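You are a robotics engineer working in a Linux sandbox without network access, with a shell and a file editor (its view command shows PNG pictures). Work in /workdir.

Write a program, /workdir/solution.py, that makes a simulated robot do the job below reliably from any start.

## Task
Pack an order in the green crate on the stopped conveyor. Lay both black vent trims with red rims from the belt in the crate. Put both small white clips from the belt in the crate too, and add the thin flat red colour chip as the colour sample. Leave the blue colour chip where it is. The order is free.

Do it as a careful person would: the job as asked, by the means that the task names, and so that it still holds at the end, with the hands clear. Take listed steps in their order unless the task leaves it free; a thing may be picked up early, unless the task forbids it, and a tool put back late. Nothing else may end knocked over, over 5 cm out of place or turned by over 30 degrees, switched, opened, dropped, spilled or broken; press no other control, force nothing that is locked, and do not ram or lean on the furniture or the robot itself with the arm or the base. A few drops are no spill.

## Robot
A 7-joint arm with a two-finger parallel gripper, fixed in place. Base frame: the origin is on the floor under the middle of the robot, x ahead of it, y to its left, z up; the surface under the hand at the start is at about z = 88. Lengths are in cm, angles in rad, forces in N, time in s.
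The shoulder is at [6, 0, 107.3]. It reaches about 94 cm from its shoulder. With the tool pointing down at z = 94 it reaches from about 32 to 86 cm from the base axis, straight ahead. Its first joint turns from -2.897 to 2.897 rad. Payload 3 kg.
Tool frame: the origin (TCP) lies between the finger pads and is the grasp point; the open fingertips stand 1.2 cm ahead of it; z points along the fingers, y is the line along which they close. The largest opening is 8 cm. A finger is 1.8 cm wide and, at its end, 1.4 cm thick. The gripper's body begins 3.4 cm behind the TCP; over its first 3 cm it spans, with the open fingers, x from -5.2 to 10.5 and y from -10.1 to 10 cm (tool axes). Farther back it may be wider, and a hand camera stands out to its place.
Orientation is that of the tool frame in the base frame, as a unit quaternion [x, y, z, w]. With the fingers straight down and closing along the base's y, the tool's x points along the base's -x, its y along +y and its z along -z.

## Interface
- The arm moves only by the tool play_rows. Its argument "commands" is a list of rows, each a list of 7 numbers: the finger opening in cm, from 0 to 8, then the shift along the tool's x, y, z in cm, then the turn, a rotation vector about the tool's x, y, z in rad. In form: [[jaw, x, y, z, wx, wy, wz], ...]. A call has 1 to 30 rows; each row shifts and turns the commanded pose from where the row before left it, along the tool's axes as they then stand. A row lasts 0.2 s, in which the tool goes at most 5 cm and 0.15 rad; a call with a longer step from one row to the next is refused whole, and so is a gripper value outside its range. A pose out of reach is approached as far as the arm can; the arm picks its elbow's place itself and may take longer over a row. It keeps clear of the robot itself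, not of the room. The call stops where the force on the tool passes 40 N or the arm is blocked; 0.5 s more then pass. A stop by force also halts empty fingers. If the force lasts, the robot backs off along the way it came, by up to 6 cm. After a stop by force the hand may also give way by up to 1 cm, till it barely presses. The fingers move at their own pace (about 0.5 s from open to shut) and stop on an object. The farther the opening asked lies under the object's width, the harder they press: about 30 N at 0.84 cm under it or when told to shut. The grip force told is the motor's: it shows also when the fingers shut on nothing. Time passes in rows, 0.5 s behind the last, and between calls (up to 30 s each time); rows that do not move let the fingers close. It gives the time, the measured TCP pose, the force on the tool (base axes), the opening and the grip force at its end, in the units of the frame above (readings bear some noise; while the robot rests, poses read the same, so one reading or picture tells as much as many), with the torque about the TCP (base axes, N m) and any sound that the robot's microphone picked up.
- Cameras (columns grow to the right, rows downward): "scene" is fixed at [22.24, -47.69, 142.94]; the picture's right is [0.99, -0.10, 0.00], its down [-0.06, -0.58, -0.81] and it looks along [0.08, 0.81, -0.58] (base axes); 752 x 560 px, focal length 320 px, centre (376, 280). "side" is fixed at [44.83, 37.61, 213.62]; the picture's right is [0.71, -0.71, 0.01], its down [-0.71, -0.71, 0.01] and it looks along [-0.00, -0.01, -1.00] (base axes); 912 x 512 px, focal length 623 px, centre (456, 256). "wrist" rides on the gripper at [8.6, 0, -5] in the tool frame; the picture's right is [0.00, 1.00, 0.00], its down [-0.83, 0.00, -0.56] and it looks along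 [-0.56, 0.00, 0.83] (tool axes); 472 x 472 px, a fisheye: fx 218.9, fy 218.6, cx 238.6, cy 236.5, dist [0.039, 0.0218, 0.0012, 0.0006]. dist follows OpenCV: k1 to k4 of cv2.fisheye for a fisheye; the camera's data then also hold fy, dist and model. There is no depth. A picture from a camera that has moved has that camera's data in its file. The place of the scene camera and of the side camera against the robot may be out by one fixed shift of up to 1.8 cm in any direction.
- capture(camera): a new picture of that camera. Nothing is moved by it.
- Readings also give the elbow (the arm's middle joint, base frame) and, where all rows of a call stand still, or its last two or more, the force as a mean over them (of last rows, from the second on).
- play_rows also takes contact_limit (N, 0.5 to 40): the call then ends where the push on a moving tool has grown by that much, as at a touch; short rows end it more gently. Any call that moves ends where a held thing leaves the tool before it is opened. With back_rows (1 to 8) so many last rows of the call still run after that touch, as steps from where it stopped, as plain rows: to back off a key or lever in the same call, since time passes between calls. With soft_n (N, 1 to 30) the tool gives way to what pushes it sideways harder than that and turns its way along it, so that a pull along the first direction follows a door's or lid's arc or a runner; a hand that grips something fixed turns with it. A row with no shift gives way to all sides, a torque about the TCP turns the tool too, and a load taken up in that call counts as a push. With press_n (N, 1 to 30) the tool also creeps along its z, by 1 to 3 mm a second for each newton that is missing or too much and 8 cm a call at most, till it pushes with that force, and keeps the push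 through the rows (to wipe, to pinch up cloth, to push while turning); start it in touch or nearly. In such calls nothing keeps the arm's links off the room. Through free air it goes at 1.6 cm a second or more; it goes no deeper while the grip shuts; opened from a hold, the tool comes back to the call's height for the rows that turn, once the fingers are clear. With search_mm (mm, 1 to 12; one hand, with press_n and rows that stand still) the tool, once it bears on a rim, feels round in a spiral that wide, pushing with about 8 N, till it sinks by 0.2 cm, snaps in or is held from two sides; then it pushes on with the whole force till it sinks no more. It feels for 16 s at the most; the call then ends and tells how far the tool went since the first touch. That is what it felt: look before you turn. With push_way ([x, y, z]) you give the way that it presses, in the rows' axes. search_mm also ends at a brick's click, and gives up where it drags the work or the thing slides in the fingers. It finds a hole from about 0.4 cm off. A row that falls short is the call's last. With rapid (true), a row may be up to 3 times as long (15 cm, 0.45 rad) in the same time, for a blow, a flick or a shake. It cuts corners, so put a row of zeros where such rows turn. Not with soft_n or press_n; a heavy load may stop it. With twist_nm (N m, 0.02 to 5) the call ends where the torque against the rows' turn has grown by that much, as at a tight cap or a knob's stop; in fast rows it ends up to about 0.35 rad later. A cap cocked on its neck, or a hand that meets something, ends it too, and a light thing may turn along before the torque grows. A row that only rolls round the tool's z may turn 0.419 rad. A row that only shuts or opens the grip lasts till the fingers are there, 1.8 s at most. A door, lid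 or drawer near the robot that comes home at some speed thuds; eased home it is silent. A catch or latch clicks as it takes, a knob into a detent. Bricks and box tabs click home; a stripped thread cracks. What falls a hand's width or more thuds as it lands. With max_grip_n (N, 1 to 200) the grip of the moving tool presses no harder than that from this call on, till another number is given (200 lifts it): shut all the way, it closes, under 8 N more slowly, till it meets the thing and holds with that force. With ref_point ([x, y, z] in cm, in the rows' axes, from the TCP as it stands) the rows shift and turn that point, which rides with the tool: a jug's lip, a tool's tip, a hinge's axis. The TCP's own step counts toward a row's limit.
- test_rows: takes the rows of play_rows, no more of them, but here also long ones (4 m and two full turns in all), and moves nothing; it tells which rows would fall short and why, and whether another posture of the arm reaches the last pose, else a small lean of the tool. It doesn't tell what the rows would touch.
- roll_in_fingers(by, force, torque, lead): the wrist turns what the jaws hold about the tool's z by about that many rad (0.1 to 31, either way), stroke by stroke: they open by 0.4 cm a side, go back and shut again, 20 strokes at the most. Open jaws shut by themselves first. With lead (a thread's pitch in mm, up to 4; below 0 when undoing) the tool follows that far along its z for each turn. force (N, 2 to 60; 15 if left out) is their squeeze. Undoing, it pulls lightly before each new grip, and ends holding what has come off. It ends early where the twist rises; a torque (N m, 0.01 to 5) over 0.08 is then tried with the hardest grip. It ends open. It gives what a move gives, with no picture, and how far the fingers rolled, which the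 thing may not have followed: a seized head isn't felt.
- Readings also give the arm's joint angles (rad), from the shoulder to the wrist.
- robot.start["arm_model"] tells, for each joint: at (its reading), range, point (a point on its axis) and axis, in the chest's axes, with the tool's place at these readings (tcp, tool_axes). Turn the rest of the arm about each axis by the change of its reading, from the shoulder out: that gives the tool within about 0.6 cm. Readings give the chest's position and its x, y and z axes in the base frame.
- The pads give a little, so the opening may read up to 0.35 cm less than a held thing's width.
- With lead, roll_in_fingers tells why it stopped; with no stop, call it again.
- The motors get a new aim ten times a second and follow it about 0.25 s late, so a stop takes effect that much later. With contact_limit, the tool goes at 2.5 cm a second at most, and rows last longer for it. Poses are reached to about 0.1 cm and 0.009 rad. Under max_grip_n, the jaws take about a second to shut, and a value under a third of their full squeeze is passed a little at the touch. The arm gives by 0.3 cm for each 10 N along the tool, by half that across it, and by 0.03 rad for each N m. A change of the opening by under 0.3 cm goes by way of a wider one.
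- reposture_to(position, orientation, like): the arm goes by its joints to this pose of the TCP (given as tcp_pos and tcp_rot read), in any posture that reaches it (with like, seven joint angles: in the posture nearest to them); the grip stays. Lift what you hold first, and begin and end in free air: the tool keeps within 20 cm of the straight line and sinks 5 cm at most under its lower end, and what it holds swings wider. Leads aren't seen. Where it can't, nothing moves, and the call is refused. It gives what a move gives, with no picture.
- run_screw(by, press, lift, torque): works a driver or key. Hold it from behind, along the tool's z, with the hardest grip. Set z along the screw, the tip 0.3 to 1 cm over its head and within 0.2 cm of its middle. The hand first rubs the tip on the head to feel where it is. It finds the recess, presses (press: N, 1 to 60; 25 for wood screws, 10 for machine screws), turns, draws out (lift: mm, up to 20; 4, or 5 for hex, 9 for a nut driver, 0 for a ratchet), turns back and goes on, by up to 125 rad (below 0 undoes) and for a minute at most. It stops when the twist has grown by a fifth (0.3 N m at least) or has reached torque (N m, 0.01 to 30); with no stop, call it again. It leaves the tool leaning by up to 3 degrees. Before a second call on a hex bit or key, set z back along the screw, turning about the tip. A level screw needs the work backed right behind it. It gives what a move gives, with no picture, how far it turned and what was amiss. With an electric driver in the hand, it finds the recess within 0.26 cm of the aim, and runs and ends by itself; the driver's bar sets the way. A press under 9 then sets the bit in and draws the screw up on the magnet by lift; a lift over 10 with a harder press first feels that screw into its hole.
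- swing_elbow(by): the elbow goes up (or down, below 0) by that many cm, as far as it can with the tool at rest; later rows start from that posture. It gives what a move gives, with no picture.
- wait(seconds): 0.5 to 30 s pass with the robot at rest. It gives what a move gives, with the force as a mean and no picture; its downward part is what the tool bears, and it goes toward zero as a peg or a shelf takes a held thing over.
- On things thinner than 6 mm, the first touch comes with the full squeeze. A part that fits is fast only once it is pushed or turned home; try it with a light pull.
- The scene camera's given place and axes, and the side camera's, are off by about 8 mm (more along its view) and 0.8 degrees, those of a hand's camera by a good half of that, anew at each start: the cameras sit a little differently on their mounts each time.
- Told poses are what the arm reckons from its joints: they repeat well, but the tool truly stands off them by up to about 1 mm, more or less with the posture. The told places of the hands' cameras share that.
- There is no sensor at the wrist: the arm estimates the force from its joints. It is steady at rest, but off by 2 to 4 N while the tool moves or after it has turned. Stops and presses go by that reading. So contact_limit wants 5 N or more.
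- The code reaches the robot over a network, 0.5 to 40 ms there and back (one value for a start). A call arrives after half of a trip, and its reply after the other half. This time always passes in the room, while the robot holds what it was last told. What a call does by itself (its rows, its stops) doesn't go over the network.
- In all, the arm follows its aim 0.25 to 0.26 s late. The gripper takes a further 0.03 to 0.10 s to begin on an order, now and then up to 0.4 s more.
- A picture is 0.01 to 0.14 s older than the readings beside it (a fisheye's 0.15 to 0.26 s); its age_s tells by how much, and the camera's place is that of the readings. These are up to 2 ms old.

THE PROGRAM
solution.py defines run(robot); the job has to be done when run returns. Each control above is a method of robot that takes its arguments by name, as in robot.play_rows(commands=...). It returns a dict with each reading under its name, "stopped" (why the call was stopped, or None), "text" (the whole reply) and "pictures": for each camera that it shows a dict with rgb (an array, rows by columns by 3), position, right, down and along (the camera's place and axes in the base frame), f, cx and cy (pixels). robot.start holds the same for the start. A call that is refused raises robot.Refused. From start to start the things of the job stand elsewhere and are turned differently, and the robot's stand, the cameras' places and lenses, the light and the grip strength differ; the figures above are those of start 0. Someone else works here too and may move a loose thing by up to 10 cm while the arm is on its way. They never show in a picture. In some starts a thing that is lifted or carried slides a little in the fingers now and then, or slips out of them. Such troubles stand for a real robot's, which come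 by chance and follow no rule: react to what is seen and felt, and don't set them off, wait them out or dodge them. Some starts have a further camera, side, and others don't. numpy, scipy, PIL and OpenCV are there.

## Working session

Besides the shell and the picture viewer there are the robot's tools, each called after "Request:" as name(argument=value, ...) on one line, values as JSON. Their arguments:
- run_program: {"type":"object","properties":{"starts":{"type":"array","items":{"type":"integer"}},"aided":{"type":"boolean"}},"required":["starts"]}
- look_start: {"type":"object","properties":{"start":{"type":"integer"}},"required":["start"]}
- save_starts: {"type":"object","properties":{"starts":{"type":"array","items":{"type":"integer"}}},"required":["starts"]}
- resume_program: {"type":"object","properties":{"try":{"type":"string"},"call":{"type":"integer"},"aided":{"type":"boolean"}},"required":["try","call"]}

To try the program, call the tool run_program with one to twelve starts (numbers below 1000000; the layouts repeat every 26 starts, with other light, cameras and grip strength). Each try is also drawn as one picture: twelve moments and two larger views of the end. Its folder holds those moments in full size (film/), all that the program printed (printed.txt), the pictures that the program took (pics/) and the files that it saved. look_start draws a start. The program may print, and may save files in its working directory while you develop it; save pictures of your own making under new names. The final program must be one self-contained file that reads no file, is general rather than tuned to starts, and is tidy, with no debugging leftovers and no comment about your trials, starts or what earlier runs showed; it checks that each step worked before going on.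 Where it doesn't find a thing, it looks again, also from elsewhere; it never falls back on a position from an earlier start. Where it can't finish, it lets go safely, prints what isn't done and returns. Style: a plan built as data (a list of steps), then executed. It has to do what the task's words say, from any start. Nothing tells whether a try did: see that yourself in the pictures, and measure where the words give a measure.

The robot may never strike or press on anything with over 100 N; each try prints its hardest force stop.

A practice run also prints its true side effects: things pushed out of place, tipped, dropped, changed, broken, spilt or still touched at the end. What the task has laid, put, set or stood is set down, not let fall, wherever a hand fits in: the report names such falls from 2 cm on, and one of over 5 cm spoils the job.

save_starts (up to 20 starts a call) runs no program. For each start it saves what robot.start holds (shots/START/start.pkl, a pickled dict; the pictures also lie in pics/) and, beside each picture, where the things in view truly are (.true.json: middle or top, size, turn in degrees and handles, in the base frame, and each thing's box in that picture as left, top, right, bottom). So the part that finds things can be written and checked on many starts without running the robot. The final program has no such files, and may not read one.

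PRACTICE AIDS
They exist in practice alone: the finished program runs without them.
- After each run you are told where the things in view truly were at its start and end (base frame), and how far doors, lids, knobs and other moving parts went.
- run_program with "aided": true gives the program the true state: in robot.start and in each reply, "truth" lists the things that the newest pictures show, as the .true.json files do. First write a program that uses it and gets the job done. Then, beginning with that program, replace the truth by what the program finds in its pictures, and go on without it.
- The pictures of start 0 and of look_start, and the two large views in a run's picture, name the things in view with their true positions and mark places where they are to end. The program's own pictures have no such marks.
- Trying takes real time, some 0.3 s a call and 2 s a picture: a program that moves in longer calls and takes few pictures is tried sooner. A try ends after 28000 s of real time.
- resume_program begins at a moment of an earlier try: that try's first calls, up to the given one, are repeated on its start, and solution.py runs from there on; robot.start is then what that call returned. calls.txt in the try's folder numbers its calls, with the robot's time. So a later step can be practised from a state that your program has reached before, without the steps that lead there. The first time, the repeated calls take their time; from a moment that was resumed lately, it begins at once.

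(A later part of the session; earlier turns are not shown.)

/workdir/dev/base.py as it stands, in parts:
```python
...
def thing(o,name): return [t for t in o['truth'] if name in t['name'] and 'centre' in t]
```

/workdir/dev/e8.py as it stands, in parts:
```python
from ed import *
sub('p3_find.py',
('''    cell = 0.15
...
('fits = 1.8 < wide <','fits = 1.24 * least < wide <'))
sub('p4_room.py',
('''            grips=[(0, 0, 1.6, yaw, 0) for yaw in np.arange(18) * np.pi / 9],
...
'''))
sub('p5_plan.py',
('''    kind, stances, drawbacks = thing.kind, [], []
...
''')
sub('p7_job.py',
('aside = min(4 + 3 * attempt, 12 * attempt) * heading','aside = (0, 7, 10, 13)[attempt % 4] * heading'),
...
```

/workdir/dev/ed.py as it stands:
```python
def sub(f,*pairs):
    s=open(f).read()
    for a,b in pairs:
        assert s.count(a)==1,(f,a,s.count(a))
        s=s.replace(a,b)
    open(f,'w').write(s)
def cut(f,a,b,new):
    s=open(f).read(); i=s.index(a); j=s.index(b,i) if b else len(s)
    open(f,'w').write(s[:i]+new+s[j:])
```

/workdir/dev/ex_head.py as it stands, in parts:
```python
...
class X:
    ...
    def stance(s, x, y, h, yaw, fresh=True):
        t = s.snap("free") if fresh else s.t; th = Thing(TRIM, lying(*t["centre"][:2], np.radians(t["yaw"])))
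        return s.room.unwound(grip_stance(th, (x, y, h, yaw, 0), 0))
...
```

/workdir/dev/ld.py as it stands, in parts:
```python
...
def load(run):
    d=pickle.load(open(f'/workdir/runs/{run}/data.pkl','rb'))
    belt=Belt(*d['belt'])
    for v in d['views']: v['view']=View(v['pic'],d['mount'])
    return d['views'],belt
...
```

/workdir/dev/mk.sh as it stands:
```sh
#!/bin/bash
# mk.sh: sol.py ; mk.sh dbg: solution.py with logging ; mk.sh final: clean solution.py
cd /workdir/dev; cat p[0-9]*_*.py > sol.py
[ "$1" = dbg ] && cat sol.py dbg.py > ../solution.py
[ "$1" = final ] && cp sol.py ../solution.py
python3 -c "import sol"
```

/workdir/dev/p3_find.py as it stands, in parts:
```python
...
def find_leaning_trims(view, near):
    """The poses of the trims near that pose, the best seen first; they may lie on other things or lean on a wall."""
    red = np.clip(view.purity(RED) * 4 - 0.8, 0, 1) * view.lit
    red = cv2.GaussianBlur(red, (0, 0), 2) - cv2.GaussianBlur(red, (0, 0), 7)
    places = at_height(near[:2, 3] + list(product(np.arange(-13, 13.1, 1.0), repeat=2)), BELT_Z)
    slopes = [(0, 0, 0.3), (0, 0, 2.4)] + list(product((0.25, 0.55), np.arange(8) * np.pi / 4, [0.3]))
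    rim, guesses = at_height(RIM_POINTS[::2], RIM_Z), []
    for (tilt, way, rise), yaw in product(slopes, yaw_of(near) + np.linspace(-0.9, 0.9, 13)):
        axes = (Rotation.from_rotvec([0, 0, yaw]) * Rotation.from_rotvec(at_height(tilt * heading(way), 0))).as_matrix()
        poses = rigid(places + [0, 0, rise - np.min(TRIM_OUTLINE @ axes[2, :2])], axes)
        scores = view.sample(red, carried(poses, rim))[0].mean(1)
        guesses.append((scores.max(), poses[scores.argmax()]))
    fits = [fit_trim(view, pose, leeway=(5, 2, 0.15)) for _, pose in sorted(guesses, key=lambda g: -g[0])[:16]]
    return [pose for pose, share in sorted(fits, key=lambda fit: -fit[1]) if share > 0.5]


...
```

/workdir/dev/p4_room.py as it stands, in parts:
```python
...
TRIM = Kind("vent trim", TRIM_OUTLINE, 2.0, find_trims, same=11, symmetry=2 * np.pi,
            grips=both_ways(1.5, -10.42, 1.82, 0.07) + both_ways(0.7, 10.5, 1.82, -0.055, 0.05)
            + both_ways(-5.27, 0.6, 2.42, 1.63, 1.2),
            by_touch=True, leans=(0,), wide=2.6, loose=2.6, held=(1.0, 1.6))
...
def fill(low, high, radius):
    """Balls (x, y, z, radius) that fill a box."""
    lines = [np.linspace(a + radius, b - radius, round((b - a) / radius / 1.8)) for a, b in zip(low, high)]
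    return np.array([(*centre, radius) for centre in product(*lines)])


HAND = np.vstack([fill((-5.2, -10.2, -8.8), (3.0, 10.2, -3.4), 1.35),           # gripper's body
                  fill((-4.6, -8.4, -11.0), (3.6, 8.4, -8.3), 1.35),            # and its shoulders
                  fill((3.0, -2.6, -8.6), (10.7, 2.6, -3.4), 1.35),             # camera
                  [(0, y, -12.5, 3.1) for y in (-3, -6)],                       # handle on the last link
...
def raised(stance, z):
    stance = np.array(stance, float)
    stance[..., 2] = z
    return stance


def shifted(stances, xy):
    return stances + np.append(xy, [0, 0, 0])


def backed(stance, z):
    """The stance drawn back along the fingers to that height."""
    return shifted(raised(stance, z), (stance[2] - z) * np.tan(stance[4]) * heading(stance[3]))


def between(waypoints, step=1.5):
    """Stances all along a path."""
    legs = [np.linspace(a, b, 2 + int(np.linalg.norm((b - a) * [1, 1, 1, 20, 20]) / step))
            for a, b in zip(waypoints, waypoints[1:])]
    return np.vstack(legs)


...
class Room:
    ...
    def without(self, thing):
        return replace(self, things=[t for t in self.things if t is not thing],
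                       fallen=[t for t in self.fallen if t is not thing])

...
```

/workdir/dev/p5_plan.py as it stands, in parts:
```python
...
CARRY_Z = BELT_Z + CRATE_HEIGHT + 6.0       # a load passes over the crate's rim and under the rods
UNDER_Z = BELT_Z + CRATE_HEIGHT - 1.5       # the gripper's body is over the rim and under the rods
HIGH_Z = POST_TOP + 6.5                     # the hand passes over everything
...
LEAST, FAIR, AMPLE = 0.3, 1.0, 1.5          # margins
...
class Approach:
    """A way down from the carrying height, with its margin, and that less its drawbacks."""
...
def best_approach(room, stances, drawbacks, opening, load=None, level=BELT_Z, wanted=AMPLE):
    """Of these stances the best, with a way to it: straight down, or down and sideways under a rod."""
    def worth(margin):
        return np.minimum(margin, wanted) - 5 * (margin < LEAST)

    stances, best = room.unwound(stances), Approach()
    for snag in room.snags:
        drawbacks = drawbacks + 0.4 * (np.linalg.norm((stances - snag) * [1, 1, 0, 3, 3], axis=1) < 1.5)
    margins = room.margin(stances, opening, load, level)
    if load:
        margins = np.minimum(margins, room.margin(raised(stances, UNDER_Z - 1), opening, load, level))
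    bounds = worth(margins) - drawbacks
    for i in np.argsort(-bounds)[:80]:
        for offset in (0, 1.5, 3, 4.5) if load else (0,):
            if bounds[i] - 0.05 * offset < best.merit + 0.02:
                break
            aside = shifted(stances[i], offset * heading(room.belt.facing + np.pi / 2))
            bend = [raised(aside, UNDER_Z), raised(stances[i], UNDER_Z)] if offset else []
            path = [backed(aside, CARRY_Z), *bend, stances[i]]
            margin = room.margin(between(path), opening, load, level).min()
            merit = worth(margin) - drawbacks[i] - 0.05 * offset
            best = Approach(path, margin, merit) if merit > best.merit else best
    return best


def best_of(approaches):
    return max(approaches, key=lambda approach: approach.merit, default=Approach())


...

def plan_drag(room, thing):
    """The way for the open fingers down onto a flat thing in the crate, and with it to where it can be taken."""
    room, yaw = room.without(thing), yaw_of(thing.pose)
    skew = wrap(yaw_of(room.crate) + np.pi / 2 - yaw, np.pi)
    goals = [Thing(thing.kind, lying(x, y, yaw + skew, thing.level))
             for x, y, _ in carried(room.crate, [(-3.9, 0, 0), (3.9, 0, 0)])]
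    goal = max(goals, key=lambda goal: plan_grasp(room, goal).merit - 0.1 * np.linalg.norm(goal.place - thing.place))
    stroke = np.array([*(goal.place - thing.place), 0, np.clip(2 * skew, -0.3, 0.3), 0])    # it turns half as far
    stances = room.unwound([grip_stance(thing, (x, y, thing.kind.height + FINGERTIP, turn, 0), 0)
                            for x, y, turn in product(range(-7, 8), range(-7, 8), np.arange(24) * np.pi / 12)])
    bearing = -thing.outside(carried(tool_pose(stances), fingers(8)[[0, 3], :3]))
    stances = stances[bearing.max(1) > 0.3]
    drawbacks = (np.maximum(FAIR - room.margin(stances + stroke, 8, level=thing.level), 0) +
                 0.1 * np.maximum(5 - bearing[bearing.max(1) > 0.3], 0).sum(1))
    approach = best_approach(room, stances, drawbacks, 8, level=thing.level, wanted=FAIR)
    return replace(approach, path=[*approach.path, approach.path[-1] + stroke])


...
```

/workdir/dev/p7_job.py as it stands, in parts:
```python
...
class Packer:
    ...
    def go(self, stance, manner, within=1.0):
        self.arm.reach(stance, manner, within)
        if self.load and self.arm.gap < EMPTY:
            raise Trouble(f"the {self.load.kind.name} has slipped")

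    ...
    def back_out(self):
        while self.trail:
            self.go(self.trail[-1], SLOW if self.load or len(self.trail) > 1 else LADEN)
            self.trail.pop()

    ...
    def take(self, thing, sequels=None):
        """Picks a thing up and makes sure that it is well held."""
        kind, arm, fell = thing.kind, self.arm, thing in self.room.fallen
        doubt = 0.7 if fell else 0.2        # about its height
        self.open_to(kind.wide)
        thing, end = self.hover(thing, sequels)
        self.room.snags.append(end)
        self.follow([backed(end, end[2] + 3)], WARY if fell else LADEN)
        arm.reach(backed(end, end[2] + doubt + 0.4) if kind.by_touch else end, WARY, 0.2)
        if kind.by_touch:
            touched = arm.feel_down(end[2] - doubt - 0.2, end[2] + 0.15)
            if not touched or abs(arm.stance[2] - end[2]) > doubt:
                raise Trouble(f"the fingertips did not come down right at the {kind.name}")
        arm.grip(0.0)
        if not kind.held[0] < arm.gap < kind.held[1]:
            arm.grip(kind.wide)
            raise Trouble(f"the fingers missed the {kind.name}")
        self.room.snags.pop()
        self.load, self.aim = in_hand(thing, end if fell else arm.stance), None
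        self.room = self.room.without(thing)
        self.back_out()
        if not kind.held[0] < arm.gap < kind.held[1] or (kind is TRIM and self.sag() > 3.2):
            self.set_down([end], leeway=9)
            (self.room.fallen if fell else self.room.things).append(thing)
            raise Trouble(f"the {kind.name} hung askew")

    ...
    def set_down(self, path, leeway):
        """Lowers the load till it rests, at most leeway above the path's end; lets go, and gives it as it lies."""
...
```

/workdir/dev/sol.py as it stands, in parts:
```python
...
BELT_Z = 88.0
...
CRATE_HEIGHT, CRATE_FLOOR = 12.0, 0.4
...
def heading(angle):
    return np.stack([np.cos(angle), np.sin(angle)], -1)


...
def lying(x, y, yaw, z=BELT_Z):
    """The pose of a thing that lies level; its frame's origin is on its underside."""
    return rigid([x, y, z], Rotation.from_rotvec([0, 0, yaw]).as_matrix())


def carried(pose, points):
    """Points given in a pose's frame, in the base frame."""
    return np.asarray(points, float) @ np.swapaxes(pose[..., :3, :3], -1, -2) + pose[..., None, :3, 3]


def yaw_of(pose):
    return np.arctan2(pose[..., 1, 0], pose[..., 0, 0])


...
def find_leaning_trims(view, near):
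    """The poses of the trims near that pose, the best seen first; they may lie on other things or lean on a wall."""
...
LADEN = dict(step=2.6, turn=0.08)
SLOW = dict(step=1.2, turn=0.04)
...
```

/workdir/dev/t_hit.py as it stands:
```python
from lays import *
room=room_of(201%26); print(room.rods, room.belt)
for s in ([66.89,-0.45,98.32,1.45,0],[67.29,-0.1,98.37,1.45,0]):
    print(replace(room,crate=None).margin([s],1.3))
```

```bash
cd /workdir/dev; grep -n UNDER_Z p*.py | cut -c1-150; python3 - <<'E'
from ed import *
sub('p4_room.py',
("""                  fill((-4.6, -8.4, -11.0), (3.6, 8.4, -8.3), 1.35),            # and its shoulders
""","""                  fill((-3.4, -10.2, -10.6), (3.0, 10.2, -7.9), 1.35),
"""))
sub('p5_plan.py',
("UNDER_Z = BELT_Z + CRATE_HEIGHT - 1.5       # the gripper's body is over the rim and under the rods",
 "UNDER_Z = BELT_Z + CRATE_HEIGHT - 2.9       # the gripper's body is over the rim and under the rods"),
("""        for offset in (0, 1.5, 3, 4.5) if load else (0,):
""","""        for offset, z in [(0, UNDER_Z), *product((1.5, 3, 4.5) if load else (), (UNDER_Z, UNDER_Z - 2))]:
"""),
("bend = [raised(aside, UNDER_Z), raised(stances[i], UNDER_Z)] if offset else []","bend = [raised(aside, z), raised(stances[i], z)] if offset else []"),
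("raised(stances, UNDER_Z - 1)","raised(stances, UNDER_Z - 2)"),
("""def plan_drag(room, thing):""",'''def plan_lift(room, stance, load, level):
    """The way up with a load; from under the crate's overhanging rim it is first drawn out sideways."""
    options = []
    for length, way in [(0, 0), *product((1.5, 3, 4.5), np.arange(12) * np.pi / 6)]:
        low = shifted(backed(stance, stance[2] + 0.8), length * heading(way))
        path = [low, backed(low, CARRY_Z)]
        margin = room.margin(between(path), load.kind.loose, load, level).min()
        options.append(Approach(path if length else path[1:], margin, min(margin, FAIR) - 0.1 * length))
    return best_of(options)


def plan_drag(room, thing):'''),
("""    room, yaw = room.without(thing), yaw_of(thing.pose)
""","""    room, yaw = room.without(thing), yaw_of(thing.pose)
    if thing.pose[2, 2] < 0.94 or thing.level > BELT_Z + 5:
        return Approach()
"""))
sub('p3_find.py',
("slopes = [(0, 0, 0.3), (0, 0, 2.4)] + list(product((0.25, 0.55), np.arange(8) * np.pi / 4, [0.3]))",
 "slopes = [(0, 0, 0.3), (0, 0, 2.4), (0, 0, CRATE_HEIGHT), *product((0.25, 0.55, 0.9), np.arange(8) * np.pi / 4, [0.3])]"),
("they may lie on other things or lean on a wall","they may lie on things, or on or against a wall"))
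sub('p7_job.py',
("""            self.go(self.trail[-1], SLOW if self.load or len(self.trail) > 1 else LADEN)
""","""            last = len(self.trail) == 1
            self.go(self.trail[-1], LADEN if last and not self.load else SLOW, 3 if last else 1)
"""),
("doubt = 0.7 if fell else 0.2 ","doubt = 1.1 if fell else 0.2 "),
("""            if not touched or abs(arm.stance[2] - end[2]) > doubt:
""","""            if arm.stance[2] > end[2] + doubt or not (fell or (touched and arm.stance[2] > end[2] - doubt)):
"""),
("""        self.room = self.room.without(thing)
        self.back_out()
""","""        self.room = self.room.without(thing)
        if kind is TRIM:
            self.trail = plan_lift(self.room, arm.stance, self.load, thing.level).path[::-1]
        self.back_out()
"""),
("""            self.set_down([end], leeway=9)
            (self.room.fallen if fell else self.room.things).append(thing)
""","""            thing.pose = self.set_down([backed(arm.stance, end[2])], leeway=9).pose
            (self.room.fallen if fell else self.room.things).append(thing)
"""))
E
./mk.sh; python3 t_hit.py; time python3 t_plan.py
```

```text
p5_plan.py:4:UNDER_Z = BELT_Z + CRATE_HEIGHT - 1.5       # the gripper's body is over the rim and under the rods
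p5_plan.py:28:        margins = np.minimum(margins, room.margin(raised(stances, UNDER_Z - 1), opening, load, level))
p5_plan.py:35:            bend = [raised(aside, UNDER_Z), raised(stances[i], UNDER_Z)] if offset else []
[-56.6, -79.1] Belt(facing=np.float64(0.7853981633974483), distance=np.float64(55.75))
[-0.57124354]
[-0.63088503]
L0  |2.0 1.3(-12,-2)v(-2,-0) |2.0 0.9(-12,2)v(-2,0) |2.0L 1.1(1,7)v(0,1) |2.0 1.5(4,3) |2.0 1.6(4,3) 17s
L1  |1.6 1.1(-1,-7)v(-0,-1) |2.0 1.1(7,-7)v(1,-1) |2.0 1.1(-4,7)v(-1,1) |2.0 1.5(4,3) |2.0 1.4(4,3) 20s
L2  |2.0 1.3(12,2)v(7,1) |2.0 0.9(11,-2)v(7,-1) |2.0 1.1(7,-7)v(7,-7) |2.0 1.5(-4,-3) |2.0 1.5(-4,-3) 18s
L3  |1.7 1.1(-4,-7)v(-1,-1) |2.0 1.1(1,-7)v(0,-1) |1.4L 1.5(-5,8)v(-1,1) |2.0 1.5(-4,3) |2.0 1.1(-4,2) 16s
L4 PARK vent m3.2 [ -4.5 -16.9] haul 10 |2.0 1.1(7,7)v(8,6) |2.0 1.3(12,-2)v(4,-1) |1.5 1.1(7,-7)v(3,-3) |2.0 1.5(-4,-3) |2.0 1.6(-4,-3) 16s
L5  |1.6 1.0(-7,-7)v(-7,-7) |2.0 1.3(-12,-2)v(-2,-0) |2.0 1.1(-7,7)v(-1,1) |1.8 1.5(4,3) |2.0 1.6(4,3) 13s
L6 PARK vent m4.1 [ -4.5 -12.6] haul 14 |2.0 1.1(-1,-7)v(-0,-3) |2.0 1.1(-7,-7)v(-2,-2) |1.3 1.1(-7,7)v(-7,7) |2.0 1.3(4,3) |2.0 1.6(4,3) 20s
L7  |2.0 1.3(12,2)v(2,0) |2.0 1.0(4,-7)v(1,-1) |2.0 1.1(-4,7)v(-1,1) |2.0 1.5(-4,3) |2.0 1.4(-4,3) 18s
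L8 PARK vent m3.8 [ -4.5 -14.4] haul 18 |2.0 0.7(11,2)v(7,1) |2.0 1.1!-0.5(5,7)v(2,3) |2.0 1.1(-4,7)v(-2,3) |2.0 1.5(-4,-3) |2.0 1.5(-4,-3) 20s
L9  |2.0 1.3(12,2)v(4,1) |2.0 0.9(11,-2)v(7,-1) |2.0 1.1(1,7)v(1,4) |2.0 1.5(-4,3) |2.0 1.6(-4,3) 20s
L10 haul 12 |2.0 1.5(11,-2)v(3,-1) |2.0 0.9(11,2)v(3,1) |1.1 1.1(7,-5)v(4,-4) |2.0 1.4(-4,-3) |2.0 1.4(-4,-3) 24s
L11  |2.0 1.1(-2,7)v(-0,1) |2.0 1.0(-6,7)v(-1,1) |2.0 1.1(-5,-7)v(-1,-1) |2.0 1.3(4,-3) |2.0 1.4(4,-2) 14s
L12 haul 13 |1.6 1.3(12,2)v(4,1) |2.0 0.9(12,-2)v(4,-1) |2.0 1.1(7,-7)v(3,-3) |2.0 1.5(-4,-3) |2.0 1.6(-4,-3) 29s
L13  |2.0 1.3(-12,-2)v(-2,-0) |2.0 0.9(-11,2)v(-2,0) |2.0 1.1(6,7)v(1,1) |2.0 1.5(4,3) |2.0 1.4(4,3) 18s
L14  |2.0 1.1(-5,-7)v(-1,-1) |1.6 1.1(1,-7)v(0,-1) |2.0 1.1(-4,7)v(-1,1) |2.0 1.5(4,3) |2.0 1.5(4,3) 16s
L15 PARK vent m2.0 [ 1.5 -3.9] haul 16 |2.0 1.3(-12,2)v(-4,1) |1.8 0.9(-11,-2)v(-3,-1) |2.0 1.1(-2,7)v(-1,4) |2.0 1.5(4,3) |2.0 1.6(4,3) 20s
L16  |1.7 1.5(-11,-2)v(-2,-0) |2.0 0.9(-11,2)v(-2,0) |2.0 1.1(-1,7)v(-0,1) |2.0 1.5(4,3) |2.0 1.6(4,3) 13s
L17 PARK vent m1.1 [-4.5 -5.7] haul 13 |2.0 1.1(-5,-7)v(-2,-3) |2.0L 1.5(-12,-2)v(-3,-1) |2.0 1.1(-7,7)v(-4,4) |2.0 1.5(4,3) |2.0 1.6(4,3) 25s
L18 haul 9 |2.0 1.1(-7,-7)v(-8,-6) |2.0 1.3(-12,2)v(-4,1) |2.0 1.1(-1,7)v(-1,3) |2.0 1.5(4,3) |2.0 1.5(4,3) 27s
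L19  |1.8 1.5(-11,-2)v(-11,-2) |2.0 0.9(-12,2)v(-7,1) |1.2 1.5(-5,8)v(-5,6) |2.0 1.4(4,3) |2.0 1.4(4,3) 42s
L20 PARK vent m4.1 [-4.5 47.2] haul 16 |1.9 1.5(-11,-2)v(-3,-1) |2.0 0.9(-12,2)v(-4,1) |2.0 1.1(-7,7)v(-3,3) |2.0 1.5(4,3) |2.0 1.6(4,3) 19s
L21  |1.8 1.1(4,7)v(1,1) |2.0 1.1(-2,7)v(-0,1) |2.0 1.1(-2,-7)v(-0,-1) |2.0 1.5(-4,-3) |2.0 1.6(-4,-3) 13s
L22 haul 12 |2.0 1.5(11,2)v(3,1) |2.0 0.9(11,-2)v(3,-1) |1.9 1.1(1,-7)v(1,-5) |2.0 1.5(-4,-3) |2.0 1.4(-4,-3) 22s
L23  |1.8 1.5(11,-2)v(2,-0) |2.0 0.9(12,2)v(2,0) |2.0 1.1(2,-7)v(0,-1) |2.0 1.5(-4,-3) |2.0 1.6(-4,-3) 37s
L24  |2.0 1.1(4,-7)v(1,-1) |2.0 1.1(-2,-7)v(-0,-1) |2.0 1.1(1,7)v(0,1) |2.0 1.5(-4,3) |2.0 1.6(4,3) 13s
L25  |1.8 1.0(5,7)v(2,3) |2.0 1.5(11,2)v(2,0) |2.0 1.1(5,-7)v(1,-1) |2.0 1.5(-4,-3) |2.0 1.6(-4,-3) 9s
real	4m23.804s
user	7m50.637s
sys	0m45.529s
```

```bash
cd /workdir/dev; cat > t_lean.py <<'E'
import sys,time; from ld import *
np.set_printoptions(precision=1,suppress=True)
for run,idx in (('030_start203',(21,22,23,24,25,26,27,28,30,50,51,52)),):
    V,belt=load(run)
    for i in idx:
        v=V[i]; T=min(tr(v,'vent'),key=lambda t:np.linalg.norm(np.array(t['centre'][:2])-v['p'][:2]))
        t0=time.time(); P=find_leaning_trims(v['view'],lying(T['centre'][0]+3,T['centre'][1]-3,np.radians(T['yaw'])+.2))
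        print(i,T['centre'],T['yaw'],T['tilt'],'|',[(carried(p,[(0,0,1)])[0],round(np.degrees(yaw_of(p))),round(np.degrees(np.arccos(min(1,p[2,2]))))) for p in P[:2]],'%.1fs'%(time.time()-t0))
E
python3 t_lean.py | sed 's/array//g'; ./mk.sh dbg
```

```text
21 [45.7, 30.6, 101.0] 160.0 0 | [(([ 45.8,  30.2, 100.6]), 160, 4), (([ 45.8,  30.2, 100.6]), 160, 4)] 2.5s
22 [45.7, 30.6, 101.0] 160.0 0 | [(([ 45.8,  30.2, 100.6]), 160, 4), (([ 45.8,  30.3, 100.7]), 160, 3)] 2.2s
23 [45.3, 30.6, 101.0] 161.0 0 | [(([ 45.5,  30.3, 100.7]), 161, 3), (([ 45.4,  30.3, 100.7]), 161, 3)] 2.0s
24 [45.3, 30.7, 101.0] 160.0 0 | [(([ 45.4,  30.5, 100.5]), 160, 2), (([45.5, 30.7, 99.6]), 160, 6)] 2.2s
25 [45.3, 30.7, 101.0] 160.0 0 | [(([57. , 22.2, 95.6]), -133, 31), (([54.1, 16.1, 95.5]), -134, 32)] 1.8s
26 [45.3, 30.7, 101.0] 160.0 0 | [(([ 45.4,  30.3, 100.8]), 161, 2), (([49.7, 27.3, 95.9]), 147, 43)] 1.9s
27 [38.5, 33.9, 94.5] 134.0 53 | [(([37.8, 34.5, 92.6]), -134, 90), (([38. , 34.2, 94.2]), 133, 48)] 2.0s
28 [21.3, 61.7, 89.0] -43.0 0 | [] 2.0s
30 [38.5, 33.9, 94.5] 134.0 53 | [(([38.6, 33.8, 94.5]), 135, 52), (([38.7, 33.8, 94.6]), 135, 53)] 2.1s
50 [61.8, 25.7, 92.2] -129.0 10 | [(([62. , 25.6, 92.1]), -129, 15), (([62. , 25.6, 92.1]), -129, 14)] 2.0s
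51 [61.8, 25.7, 92.2] -129.0 10 | [(([62. , 25.7, 92.2]), -129, 15), (([62. , 25.6, 92.2]), -129, 14)] 2.1s
52 [60.6, 23.0, 92.3] -139.0 10 | [(([60.7, 22.8, 92.2]), -140, 13), (([60.7, 22.8, 92.3]), -140, 12)] 2.1s
```

```bash
cd /workdir/dev; python3 - <<'E'
from ed import *
sub('p3_find.py',("key=lambda fit: -fit[1]) if share > 0.5]","key=lambda fit: -fit[1]) if share > 0.5 and pose[2, 2] > 0.35]"))
E
./mk.sh dbg; tail -3 ../solution.py
```

```text
        pk = _PK[0]
        _pickle.dump(dict(views=_DATA, mount=pk.mount, belt=(pk.room.belt.facing, pk.room.belt.distance)), open("data.pkl", "wb"))
        print("real %.0f cpu %.0f" % (_time.time() - _T0, _time.process_time()))
```

Request:
run_program(starts=[1000,1001,1002,1003,1004,1005,1006,1007,1008,1009,1010,1011])

```text
start 1000: the program ran to its end; ended at 373 s after 147 calls; force stops 1, the hardest at 40 N; side effects: none; picture: runs/031_start1000/film.png
truly, at the start (base frame, cm): white trim clip middle [34.2, 49.0, 89.1], turned 144.0 degrees; green crate middle [76.6, 6.7, 94.0], turned 131.0 degrees; white trim clip middle [-0.2, 75.6, 89.1], turned -72.0 degrees; red colour chip middle [41.5, 61.2, 88.1], turned 91.0 degrees; red-rimmed vent trim middle [21.6, 64.4, 89.0], turned -48.0 degrees; good crate top [76.6, 6.7, 88.4], turned 131.0 degrees; red-rimmed vent trim middle [42.1, 41.4, 89.0], turned -45.0 degrees
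truly, at the end (base frame, cm): white trim clip middle [68.0, 14.4, 89.5], turned 143.0 degrees; green crate middle [76.3, 6.2, 94.0], turned 130.0 degrees; white trim clip middle [66.2, 7.5, 89.5], turned 19.0 degrees; red colour chip middle [78.9, 14.5, 88.6], turned 129.0 degrees; red-rimmed vent trim middle [81.0, 5.3, 91.6], turned -141.0 degrees; good crate top [76.3, 6.2, 88.4], turned 130.0 degrees; red-rimmed vent trim middle [81.1, 5.2, 89.6], turned -142.0 degrees
truly, parts that move: conveyor speed dial turns from 0 (shut) to 270 (open) degrees: 135 at the start, 135 to 135 on the way, 135 at the end; conveyor ramp dial turns from 0 (shut) to 270 (open) degrees: 100 at the start, 100 to 100 on the way, 100 at the end
The order is packed.
real 745 cpu 79

start 1001: the program ran to its end; ended at 412 s after 179 calls; force stops 0; side effects: none; picture: runs/031_start1001/film.png
truly, at the start (base frame, cm): white trim clip middle [37.2, 34.1, 89.1], turned 120.0 degrees; green crate middle [68.6, 18.6, 94.0], turned -19.0 degrees; white trim clip middle [17.2, 55.7, 89.1], turned 84.0 degrees; red colour chip middle [35.0, 57.6, 88.1], turned 26.0 degrees; red-rimmed vent trim middle [25.1, 71.1, 89.0], turned 138.0 degrees; good crate top [68.6, 18.6, 88.4], turned -19.0 degrees; red-rimmed vent trim middle [47.2, 47.0, 89.0], turned -45.0 degrees
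truly, at the end (base frame, cm): white trim clip middle [57.9, 24.1, 89.5], turned 52.0 degrees; green crate middle [68.6, 18.6, 94.0], turned -19.0 degrees; white trim clip middle [56.4, 19.9, 89.5], turned 17.0 degrees; red colour chip middle [73.6, 19.6, 92.2], turned -109.0 degrees; red-rimmed vent trim middle [72.7, 20.0, 89.4], turned 74.0 degrees; good crate top [68.6, 18.6, 88.4], turned -19.0 degrees; red-rimmed vent trim middle [73.1, 19.9, 91.4], turned -109.0 degrees
truly, parts that move: conveyor speed dial turns from 0 (shut) to 270 (open) degrees: 135 at the start, 135 to 135 on the way, 135 at the end
add the red chip: the arm was stopped (stopped in row 14: the held thing left the tool)
add the red chip: the fingers missed the red chip
add the red chip: the red chip cannot be reached
add the red chip: the fallen red chip is not seen
add the red chip: the fallen red chip is not seen
add the red chip: the fallen red chip is not seen
make up what is missing: the fingers missed the red chip
The order is packed.
real 762 cpu 72

start 1002: the program ran to its end; ended at 330 s after 124 calls; force stops 0; side effects: none; picture: runs/031_start1002/film.png
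truly, at the start (base frame, cm): white trim clip middle [23.1, 38.8, 89.1], turned 139.0 degrees; green crate middle [72.1, 14.1, 94.0], turned -97.0 degrees; white trim clip middle [12.8, 68.7, 89.1], turned -140.0 degrees; red colour chip middle [36.4, 50.3, 88.1], turned 141.0 degrees; red-rimmed vent trim middle [24.1, 62.0, 89.0], turned -48.0 degrees; good crate top [72.1, 14.1, 88.4], turned -97.0 degrees; red-rimmed vent trim middle [50.9, 44.5, 89.0], turned 128.0 degrees; blue colour chip middle [12.6, 77.9, 88.1], turned -45.0 degrees
truly, at the end (base frame, cm): white trim clip middle [79.8, 16.7, 89.5], turned 162.0 degrees; green crate middle [72.1, 14.1, 94.0], turned -97.0 degrees; white trim clip middle [79.1, 11.3, 89.5], turned -50.0 degrees; red colour chip middle [64.8, 15.3, 88.6], turned -96.0 degrees; red-rimmed vent trim middle [69.5, 18.1, 91.6], turned -7.0 degrees; good crate top [72.1, 14.1, 88.4], turned -97.0 degrees; red-rimmed vent trim middle [69.5, 18.1, 89.7], turned -7.0 degrees
truly, parts that move: conveyor speed dial turns from 0 (shut) to 270 (open) degrees: 135 at the start, 135 to 135 on the way, 135 at the end; conveyor ramp dial turns from 0 (shut) to 270 (open) degrees: 100 at the start, 100 to 100 on the way, 100 at the end; conveyor direction switch turns from -20 (shut) to 20 (open) degrees: -20 at the start, -20 to -20 on the way, -20 at the end
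The order is packed.
real 625 cpu 56

start 1003: the program ran to its end; ended at 476 s after 192 calls; force stops 0; side effects: none; picture: runs/031_start1003/film.png
truly, at the start (base frame, cm): white trim clip middle [48.9, -29.6, 89.1], turned 109.0 degrees; green crate middle [9.3, -82.5, 94.0], turned -117.0 degrees; white trim clip middle [48.8, -15.3, 89.1], turned 103.0 degrees; red colour chip middle [55.4, -33.0, 88.1], turned 97.0 degrees; red-rimmed vent trim middle [69.1, -20.0, 89.0], turned -133.0 degrees; good crate top [9.3, -82.5, 88.4], turned -117.0 degrees; red-rimmed vent trim middle [36.9, -52.6, 89.0], turned 64.0 degrees
truly, at the end (base frame, cm): white trim clip middle [16.3, -73.1, 89.5], turned 40.0 degrees; green crate middle [9.1, -82.2, 94.0], turned -117.0 degrees; white trim clip middle [12.2, -70.2, 89.5], turned 103.0 degrees; red colour chip middle [18.8, -79.1, 88.5], turned 62.0 degrees; red-rimmed vent trim middle [9.4, -86.5, 91.6], turned 152.0 degrees; good crate top [9.1, -82.2, 88.4], turned -117.0 degrees; red-rimmed vent trim middle [9.8, -86.7, 89.6], turned 152.0 degrees
truly, parts that move: conveyor speed dial turns from 0 (shut) to 270 (open) degrees: 135 at the start, 135 to 135 on the way, 135 at the end; conveyor ramp dial turns from 0 (shut) to 270 (open) degrees: 100 at the start, 100 to 100 on the way, 100 at the end; conveyor power switch turns from -12 (shut) to 12 (open) degrees: -12 at the start, -12 to -12 on the way, -12 at the end
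draw the crate clear of the rods: the fingertips did not come down right at the vent trim
add the red chip: the red chip has slipped
The order is packed.
real 823 cpu 74

start 1004: the program ran to its end; ended at 315 s after 119 calls; force stops 0; side effects: none; picture: runs/031_start1004/film.png
truly, at the start (base frame, cm): white trim clip middle [51.3, 32.1, 89.1], turned -19.0 degrees; green crate middle [53.8, -25.0, 94.0], turned -90.0 degrees; white trim clip middle [43.0, 58.3, 89.1], turned -90.0 degrees; red colour chip middle [60.8, 28.5, 88.1], turned -154.0 degrees; red-rimmed vent trim middle [55.8, 43.9, 89.0], turned -93.0 degrees; good crate top [53.8, -25.0, 88.4], turned -90.0 degrees; red-rimmed vent trim middle [54.0, 13.1, 89.0], turned -90.0 degrees
truly, at the end (base frame, cm): white trim clip middle [52.5, -13.2, 89.5], turned 137.0 degrees; green crate middle [53.8, -25.0, 94.0], turned -90.0 degrees; white trim clip middle [46.5, -17.6, 89.5], turned 113.0 degrees; red colour chip middle [60.7, -21.3, 88.5], turned -91.0 degrees; red-rimmed vent trim middle [56.5, -28.4, 91.5], turned 180.0 degrees; good crate top [53.8, -25.0, 88.4], turned -90.0 degrees; red-rimmed vent trim middle [56.4, -28.5, 89.6], turned 179.0 degrees
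truly, parts that move: conveyor speed dial turns from 0 (shut) to 270 (open) degrees: 135 at the start, 135 to 135 on the way, 135 at the end; conveyor ramp dial turns from 0 (shut) to 270 (open) degrees: 100 at the start, 100 to 100 on the way, 100 at the end; conveyor power switch turns from -12 (shut) to 12 (open) degrees: -12 at the start, -12 to -12 on the way, -12 at the end; conveyor direction switch turns from -20 (shut) to 20 (open) degrees: -20 at the start, -20 to -20 on the way, -20 at the end
The order is packed.
real 601 cpu 55

start 1005: the program ran to its end; ended at 415 s after 149 calls; force stops 0; side effects: none; picture: runs/031_start1005/film.png
truly, at the start (base frame, cm): white trim clip middle [58.5, 6.7, 89.1], turned -131.0 degrees; green crate middle [64.1, -49.7, 94.0], turned -101.0 degrees; white trim clip middle [67.1, 50.6, 89.1], turned -124.0 degrees; red colour chip middle [70.8, 11.1, 88.1], turned 2.0 degrees; red-rimmed vent trim middle [60.9, 25.6, 89.0], turned -93.0 degrees; good crate top [64.1, -49.7, 88.4], turned -101.0 degrees; red-rimmed vent trim middle [59.5, -10.9, 89.0], turned -117.0 degrees
truly, at the end (base frame, cm): white trim clip middle [57.1, -43.3, 89.5], turned 116.0 degrees; green crate middle [64.0, -49.1, 94.0], turned -102.0 degrees; white trim clip middle [64.6, -37.5, 89.5], turned -147.0 degrees; red colour chip middle [72.4, -43.5, 88.5], turned -102.0 degrees; red-rimmed vent trim middle [65.2, -53.3, 91.5], turned 167.0 degrees; good crate top [64.0, -49.1, 88.4], turned -102.0 degrees; red-rimmed vent trim middle [65.9, -53.5, 89.5], turned 167.0 degrees
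truly, parts that move: conveyor speed dial turns from 0 (shut) to 270 (open) degrees: 135 at the start, 135 to 135 on the way, 135 at the end; conveyor ramp dial turns from 0 (shut) to 270 (open) degrees: 100 at the start, 100 to 100 on the way, 100 at the end; conveyor run switch turns from -20 (shut) to 20 (open) degrees: 20 at the start, 20 to 20 on the way, 20 at the end; conveyor power switch turns from -12 (shut) to 12 (open) degrees: -12 at the start, -12 to -12 on the way, -12 at the end
draw the crate clear of the rods: the crate's way is not clear
The order is packed.
real 829 cpu 91

start 1006: the program ran to its end; ended at 386 s after 152 calls; force stops 0; side effects: none; picture: runs/031_start1006/film.png
truly, at the start (base frame, cm): white trim clip middle [18.7, 39.3, 89.1], turned -46.0 degrees; green crate middle [72.8, 2.8, 94.0], turned -16.0 degrees; white trim clip middle [9.5, 48.2, 89.1], turned -108.0 degrees; red colour chip middle [23.5, 47.2, 88.1], turned 80.0 degrees; red-rimmed vent trim middle [25.4, 67.0, 89.0], turned -135.0 degrees; good crate top [72.8, 2.8, 88.4], turned -16.0 degrees; red-rimmed vent trim middle [41.3, 33.7, 89.0], turned -48.0 degrees
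truly, at the end (base frame, cm): white trim clip middle [64.7, -2.6, 89.5], turned -136.0 degrees; green crate middle [72.7, 2.7, 94.0], turned -17.0 degrees; white trim clip middle [61.6, 7.9, 89.5], turned 72.0 degrees; red colour chip middle [75.0, 9.5, 88.6], turned 163.0 degrees; red-rimmed vent trim middle [77.1, 3.9, 91.6], turned 72.0 degrees; good crate top [72.7, 2.7, 88.4], turned -17.0 degrees; red-rimmed vent trim middle [77.3, 4.3, 89.6], turned -107.0 degrees
truly, parts that move: conveyor speed dial turns from 0 (shut) to 270 (open) degrees: 135 at the start, 135 to 135 on the way, 135 at the end; conveyor ramp dial turns from 0 (shut) to 270 (open) degrees: 100 at the start, 100 to 100 on the way, 100 at the end; conveyor direction switch turns from -20 (shut) to 20 (open) degrees: -20 at the start, -20 to -20 on the way, -20 at the end; conveyor run switch turns from -20 (shut) to 20 (open) degrees: 20 at the start, 20 to 20 on the way, 20 at the end; conveyor power switch turns from -12 (shut) to 12 (open) degrees: -12 at the start, -12 to -12 on the way, -12 at the end
The order is packed.
real 729 cpu 77

start 1007: the program ran to its end; ended at 338 s after 122 calls; force stops 0; side effects: none; picture: runs/031_start1007/film.png
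truly, at the start (base frame, cm): white trim clip middle [33.8, 33.2, 89.1], turned 89.0 degrees; green crate middle [74.7, 1.8, 94.0], turned -3.0 degrees; white trim clip middle [6.6, 50.8, 89.1], turned -137.0 degrees; red colour chip middle [38.1, 38.8, 88.1], turned 154.0 degrees; red-rimmed vent trim middle [29.5, 56.4, 89.0], turned -18.0 degrees; good crate top [74.7, 1.8, 88.4], turned -3.0 degrees; red-rimmed vent trim middle [48.0, 28.4, 89.0], turned -45.0 degrees
truly, at the end (base frame, cm): white trim clip middle [63.4, 1.1, 89.5], turned 22.0 degrees; green crate middle [74.7, 1.8, 94.0], turned -3.0 degrees; white trim clip middle [62.5, 4.9, 89.5], turned -137.0 degrees; red colour chip middle [72.6, 9.2, 88.6], turned 177.0 degrees; red-rimmed vent trim middle [78.7, 3.8, 91.6], turned 86.0 degrees; good crate top [74.7, 1.8, 88.4], turned -3.0 degrees; red-rimmed vent trim middle [78.6, 4.1, 89.6], turned -94.0 degrees
truly, parts that move: conveyor speed dial turns from 0 (shut) to 270 (open) degrees: 135 at the start, 135 to 135 on the way, 135 at the end; conveyor ramp dial turns from 0 (shut) to 270 (open) degrees: 100 at the start, 100 to 100 on the way, 100 at the end
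The order is packed.
real 693 cpu 86

start 1008: the program ran to its end; ended at 402 s after 156 calls; force stops 0; side effects: none; picture: runs/031_start1008/film.png
truly, at the start (base frame, cm): white trim clip middle [56.4, -0.4, 89.1], turned 153.0 degrees; green crate middle [53.5, -57.6, 94.0], turned -93.0 degrees; white trim clip middle [50.0, 34.6, 89.1], turned -89.0 degrees; red colour chip middle [64.1, 1.9, 88.1], turned 92.0 degrees; red-rimmed vent trim middle [59.4, 22.8, 89.0], turned -91.0 degrees; good crate top [53.5, -57.6, 88.4], turned -93.0 degrees; red-rimmed vent trim middle [49.1, -14.9, 89.0], turned -94.0 degrees
truly, at the end (base frame, cm): white trim clip middle [55.9, -46.3, 89.5], turned -93.0 degrees; green crate middle [53.6, -57.6, 94.0], turned -93.0 degrees; white trim clip middle [51.2, -45.5, 89.5], turned 21.0 degrees; red colour chip middle [61.2, -50.8, 88.6], turned 88.0 degrees; red-rimmed vent trim middle [56.0, -61.2, 89.6], turned 177.0 degrees; good crate top [53.6, -57.6, 88.4], turned -93.0 degrees; red-rimmed vent trim middle [55.9, -61.3, 91.6], turned 176.0 degrees
truly, parts that move: conveyor ramp dial turns from 0 (shut) to 270 (open) degrees: 100 at the start, 100 to 100 on the way, 100 at the end; conveyor speed dial turns from 0 (shut) to 270 (open) degrees: 135 at the start, 135 to 135 on the way, 135 at the end
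The order is packed.
real 745 cpu 65

start 1009: the program ran to its end; ended at 336 s after 134 calls; force stops 0; side effects: none; picture: runs/031_start1009/film.png
truly, at the start (base frame, cm): white trim clip middle [22.8, 46.1, 89.1], turned 12.0 degrees; green crate middle [62.5, 20.0, 94.0], turned 123.0 degrees; white trim clip middle [10.7, 73.5, 89.1], turned -126.0 degrees; red colour chip middle [45.4, 60.0, 88.1], turned 54.0 degrees; red-rimmed vent trim middle [21.2, 61.7, 89.0], turned -43.0 degrees; good crate top [62.5, 20.0, 88.4], turned 123.0 degrees; red-rimmed vent trim middle [35.1, 39.9, 89.0], turned 135.0 degrees
truly, at the end (base frame, cm): white trim clip middle [57.3, 15.2, 89.5], turned -98.0 degrees; green crate middle [62.5, 20.0, 94.0], turned 123.0 degrees; white trim clip middle [59.8, 11.1, 89.5], turned 39.0 degrees; red colour chip middle [68.9, 23.2, 88.6], turned 122.0 degrees; red-rimmed vent trim middle [67.1, 18.4, 91.6], turned -149.0 degrees; good crate top [62.5, 20.0, 88.4], turned 123.0 degrees; red-rimmed vent trim middle [67.5, 18.5, 89.7], turned -148.0 degrees
put both clips in the crate: the fingers missed the white clip
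The order is packed.
real 625 cpu 56

start 1010: the program ran to its end; ended at 375 s after 147 calls; force stops 0; side effects: none; picture: runs/031_start1010/film.png
truly, at the start (base frame, cm): white trim clip middle [29.8, 41.9, 89.1], turned -105.0 degrees; green crate middle [81.5, 6.7, 94.0], turned 156.0 degrees; white trim clip middle [9.4, 71.9, 89.1], turned -177.0 degrees; red colour chip middle [38.0, 53.0, 88.1], turned -40.0 degrees; red-rimmed vent trim middle [27.6, 66.1, 89.0], turned 124.0 degrees; good crate top [81.5, 6.7, 88.4], turned 156.0 degrees; red-rimmed vent trim middle [46.5, 38.4, 89.0], turned 151.0 degrees
truly, at the end (base frame, cm): white trim clip middle [71.1, 13.7, 89.5], turned -76.0 degrees; green crate middle [81.2, 6.9, 94.0], turned 155.0 degrees; white trim clip middle [69.6, 9.7, 89.5], turned -19.0 degrees; red colour chip middle [82.5, 14.4, 88.5], turned -25.0 degrees; red-rimmed vent trim middle [85.4, 7.8, 91.5], turned 64.0 degrees; good crate top [81.2, 6.9, 88.4], turned 155.0 degrees; red-rimmed vent trim middle [85.7, 8.4, 89.6], turned -115.0 degrees
truly, parts that move: conveyor speed dial turns from 0 (shut) to 270 (open) degrees: 135 at the start, 135 to 135 on the way, 135 at the end; conveyor ramp dial turns from 0 (shut) to 270 (open) degrees: 100 at the start, 100 to 100 on the way, 100 at the end
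put both clips in the crate: the fingers missed the white clip
The order is packed.
real 720 cpu 74

start 1011: the program ran to its end; ended at 337 s after 122 calls; force stops 0; side effects: none; picture: runs/031_start1011/film.png
truly, at the start (base frame, cm): white trim clip middle [35.1, 52.5, 89.1], turned 72.0 degrees; green crate middle [71.0, 7.9, 94.0], turned 137.0 degrees; white trim clip middle [23.6, 49.5, 89.1], turned 120.0 degrees; red colour chip middle [42.6, 64.0, 88.1], turned -17.0 degrees; red-rimmed vent trim middle [12.4, 60.8, 89.0], turned -47.0 degrees; good crate top [71.0, 7.9, 88.4], turned 137.0 degrees; red-rimmed vent trim middle [47.6, 39.4, 89.0], turned 178.0 degrees
truly, at the end (base frame, cm): white trim clip middle [61.6, 14.5, 89.5], turned 69.0 degrees; green crate middle [71.0, 7.9, 94.0], turned 137.0 degrees; white trim clip middle [63.7, 17.6, 89.5], turned 119.0 degrees; red colour chip middle [75.7, 13.3, 88.5], turned -44.0 degrees; red-rimmed vent trim middle [75.8, 7.3, 91.5], turned -135.0 degrees; good crate top [71.0, 7.9, 88.4], turned 137.0 degrees; red-rimmed vent trim middle [75.8, 7.5, 89.6], turned -135.0 degrees
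truly, parts that move: conveyor speed dial turns from 0 (shut) to 270 (open) degrees: 135 at the start, 135 to 135 on the way, 135 at the end; conveyor power switch turns from -12 (shut) to 12 (open) degrees: -12 at the start, -12 to -12 on the way, -12 at the end; conveyor ramp dial turns from 0 (shut) to 270 (open) degrees: 100 at the start, 100 to 100 on the way, 100 at the end
The order is packed.
real 683 cpu 82
```

```bash
cd /workdir/dev; cp p*_*.py bak3/; grep -B4 -A3 'passed its limit' ../runs/031_start1000/log.txt | grep -v capture | cut -c1-150; echo; awk '/>> take.*red chip/{f=1} f' ../runs/031_start1001/log.txt | grep -E '^(##|!!|   at|   ->|   things|>> (lay|drag|take|locate|note_loss|check_crate|make_up))|capture' | cut -c1-130 | head -90
```

```text
103 play_ 1  t273 [35.73, 33.11, 105.94] F [1.3, 0.1, 1.2] gap 2.6 0.1 q [ 0.6 -0.3  0.2  2.4  0.1  1.  -1.7]   
104 play_ 8  t275 [35.78, 33.15, 92.81] F [0.6, 0.4, 3.4] gap 2.6 0.0 q [ 0.6 -0.1  0.3  2.6  0.   0.6 -1.6]   
105 play_ 5 9 t277 [35.72, 33.27, 90.49] F [-0.2, -0.1, -1.4] gap 2.6 0.1 q [ 0.6 -0.   0.3  2.6 -0.   0.6 -1.6]   
106 play_ 8 5.5 t279 [35.7, 33.24, 89.89] F [1.3, 0.0, 0.2] gap 2.6 0.0 q [ 0.6  0.   0.3  2.6 -0.   0.6 -1.6] stopped in row 7: the force on the tool
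107 play_ 2  t279 [35.66, 33.23, 89.89] F [1.5, 0.2, -1.0] gap 2.38 3.7 q [ 0.6  0.   0.3  2.6 -0.   0.6 -1.6] stopped in row 1: the force on the tool
108 play_ 2  t280 [35.66, 33.25, 89.9] F [1.4, 0.7, -0.2] gap 1.29 22.6 q [ 0.6  0.   0.3  2.6 -0.   0.6 -1.6]   
109 play_ 16  t284 [35.59, 33.29, 106.01] F [2.1, -0.9, -4.7] gap 1.29 23.2 q [ 0.6 -0.3  0.2  2.4  0.1  1.  -1.6]   
>> sag cpu70

>> take cpu40 red chip[34.8  57.73] None
67 capture 15 []
   things [('vent ', 47.06, 47.17, -45.3), ('vent ', 24.77, 71.02, 137.2), ('red c', 34.78, 57.75, 25.8), ('blue ', 14.96, 86.29, 
>> lay cpu43 m1.11 [74.63 24.04 89.69  4.38  0.  ] 2.8
!! trouble lay the arm was stopped (stopped in row 14: the held thing left the tool)
>> note_loss cpu43
77 capture 16 []
   things [('vent ', 46.89, 47.16, -45.2), ('vent ', 24.6, 71.12, 137.6), ('blue ', 14.96, 86.29, 135.9)]
>> locate cpu44 red chip[54.05 36.43]
79 capture 17 []
   at True [47.92 38.34 90.  ] crate [-26.34  11.9 ] yaw 63 tilt 0 False
>> take cpu45 red chip[47.92 38.34] None
82 capture 18 []
   at True [47.68 38.51 90.  ] crate [-26.62  11.98] yaw 64 tilt 0 True
!! trouble take the fingers missed the red chip
>> locate cpu45 red chip[47.68 38.51]
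91 capture 19 []
   at True [46.72 36.11 88.  ] crate [-25.9    9.06] yaw 57 tilt 0 False
>> take cpu46 red chip[46.72 36.11] None
94 capture 20 []
   things [('vent ', 45.53, 45.61, -48.9), ('vent ', 24.63, 71.0, 137.6), ('red c', 46.7, 36.17, 56.9), ('blue ', 14.81, 86.04, 13
!! trouble take the red chip cannot be reached
>> locate cpu48 red chip[46.72 36.11]
96 capture 21 []
!! trouble locate the fallen red chip is not seen
>> locate cpu49 red chip[46.72 36.11]
98 capture 22 []
!! trouble locate the fallen red chip is not seen
>> locate cpu49 red chip[46.72 36.11]
100 capture 23 []
!! trouble locate the fallen red chip is not seen
>> take cpu52 vent trim[24.63 71.  ]
103 capture 24 []
   things [('vent ', 24.79, 70.98, 137.1), ('vent ', 45.53, 45.61, -48.9), ('red c', 46.7, 36.17, 56.9), ('blue ', 14.81, 86.04, 1
110 capture 25 []
   -> 0.08
>> lay cpu53 m1.34 [63.16 23.7  90.34  4.38  0.  ] 2.8
118 capture 26 []
   at True [72.37 20.08 88.68] crate [3.19 2.57] yaw 74 tilt 0 False
>> take cpu57 vent trim[45.53 45.61]
121 capture 27 []
   things [('vent ', 45.62, 45.69, -48.4), ('blue ', 14.81, 86.04, 136.4)]
128 capture 28 []
   -> 0.04
>> lay cpu58 m1.58 [62.66 21.91 92.56  4.45  0.  ] 2.8
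136 capture 29 []
   at True [72.83 19.75 90.23] crate [3.72 2.5 ] yaw -109 tilt 0 False
>> check_crate cpu61 0
138 capture 30 []
   at False [46.98 36.29 88.  ] crate [-26.25   9.66] yaw 57 tilt 0 False
140 capture 31 []
   at False [46.79 36.18 88.  ] crate [-26.25   9.66] yaw 57 tilt 0 False
142 capture 32 []
   at False [47.51 36.49 88.  ] crate [-26.25   9.66] yaw 56 tilt 0 False
>> make_up cpu63 0
144 capture 33 []
146 capture 34 []
148 capture 35 []
150 capture 36 []
   things [('red c', 47.55, 36.62, 46.0), ('blue ', 15.02, 86.23, 136.0)]
>> take cpu67 red chip[47.55 36.62] None
153 capture 37 []
   things [('red c', 47.59, 36.52, 45.6), ('blue ', 15.02, 86.23, 136.0)]
!! trouble take the fingers missed the red chip
>> make_up cpu68 1
>> take cpu68 red chip[47.59 36.52] None
163 capture 38 []
   things [('red c', 46.93, 35.9, 48.3), ('blue ', 15.02, 86.23, 136.0)]
165 capture 39 []
   things [('red c', 46.94, 35.95, 48.5), ('blue ', 15.02, 86.23, 136.0)]
>> lay cpu72 m1.06 [70.9  20.38 93.5   2.8   0.  ] 2.8
179 capture 40 []
   at True [73.21 19.61 92.23] crate [4.39 2.65] yaw 71 tilt 0 False
```

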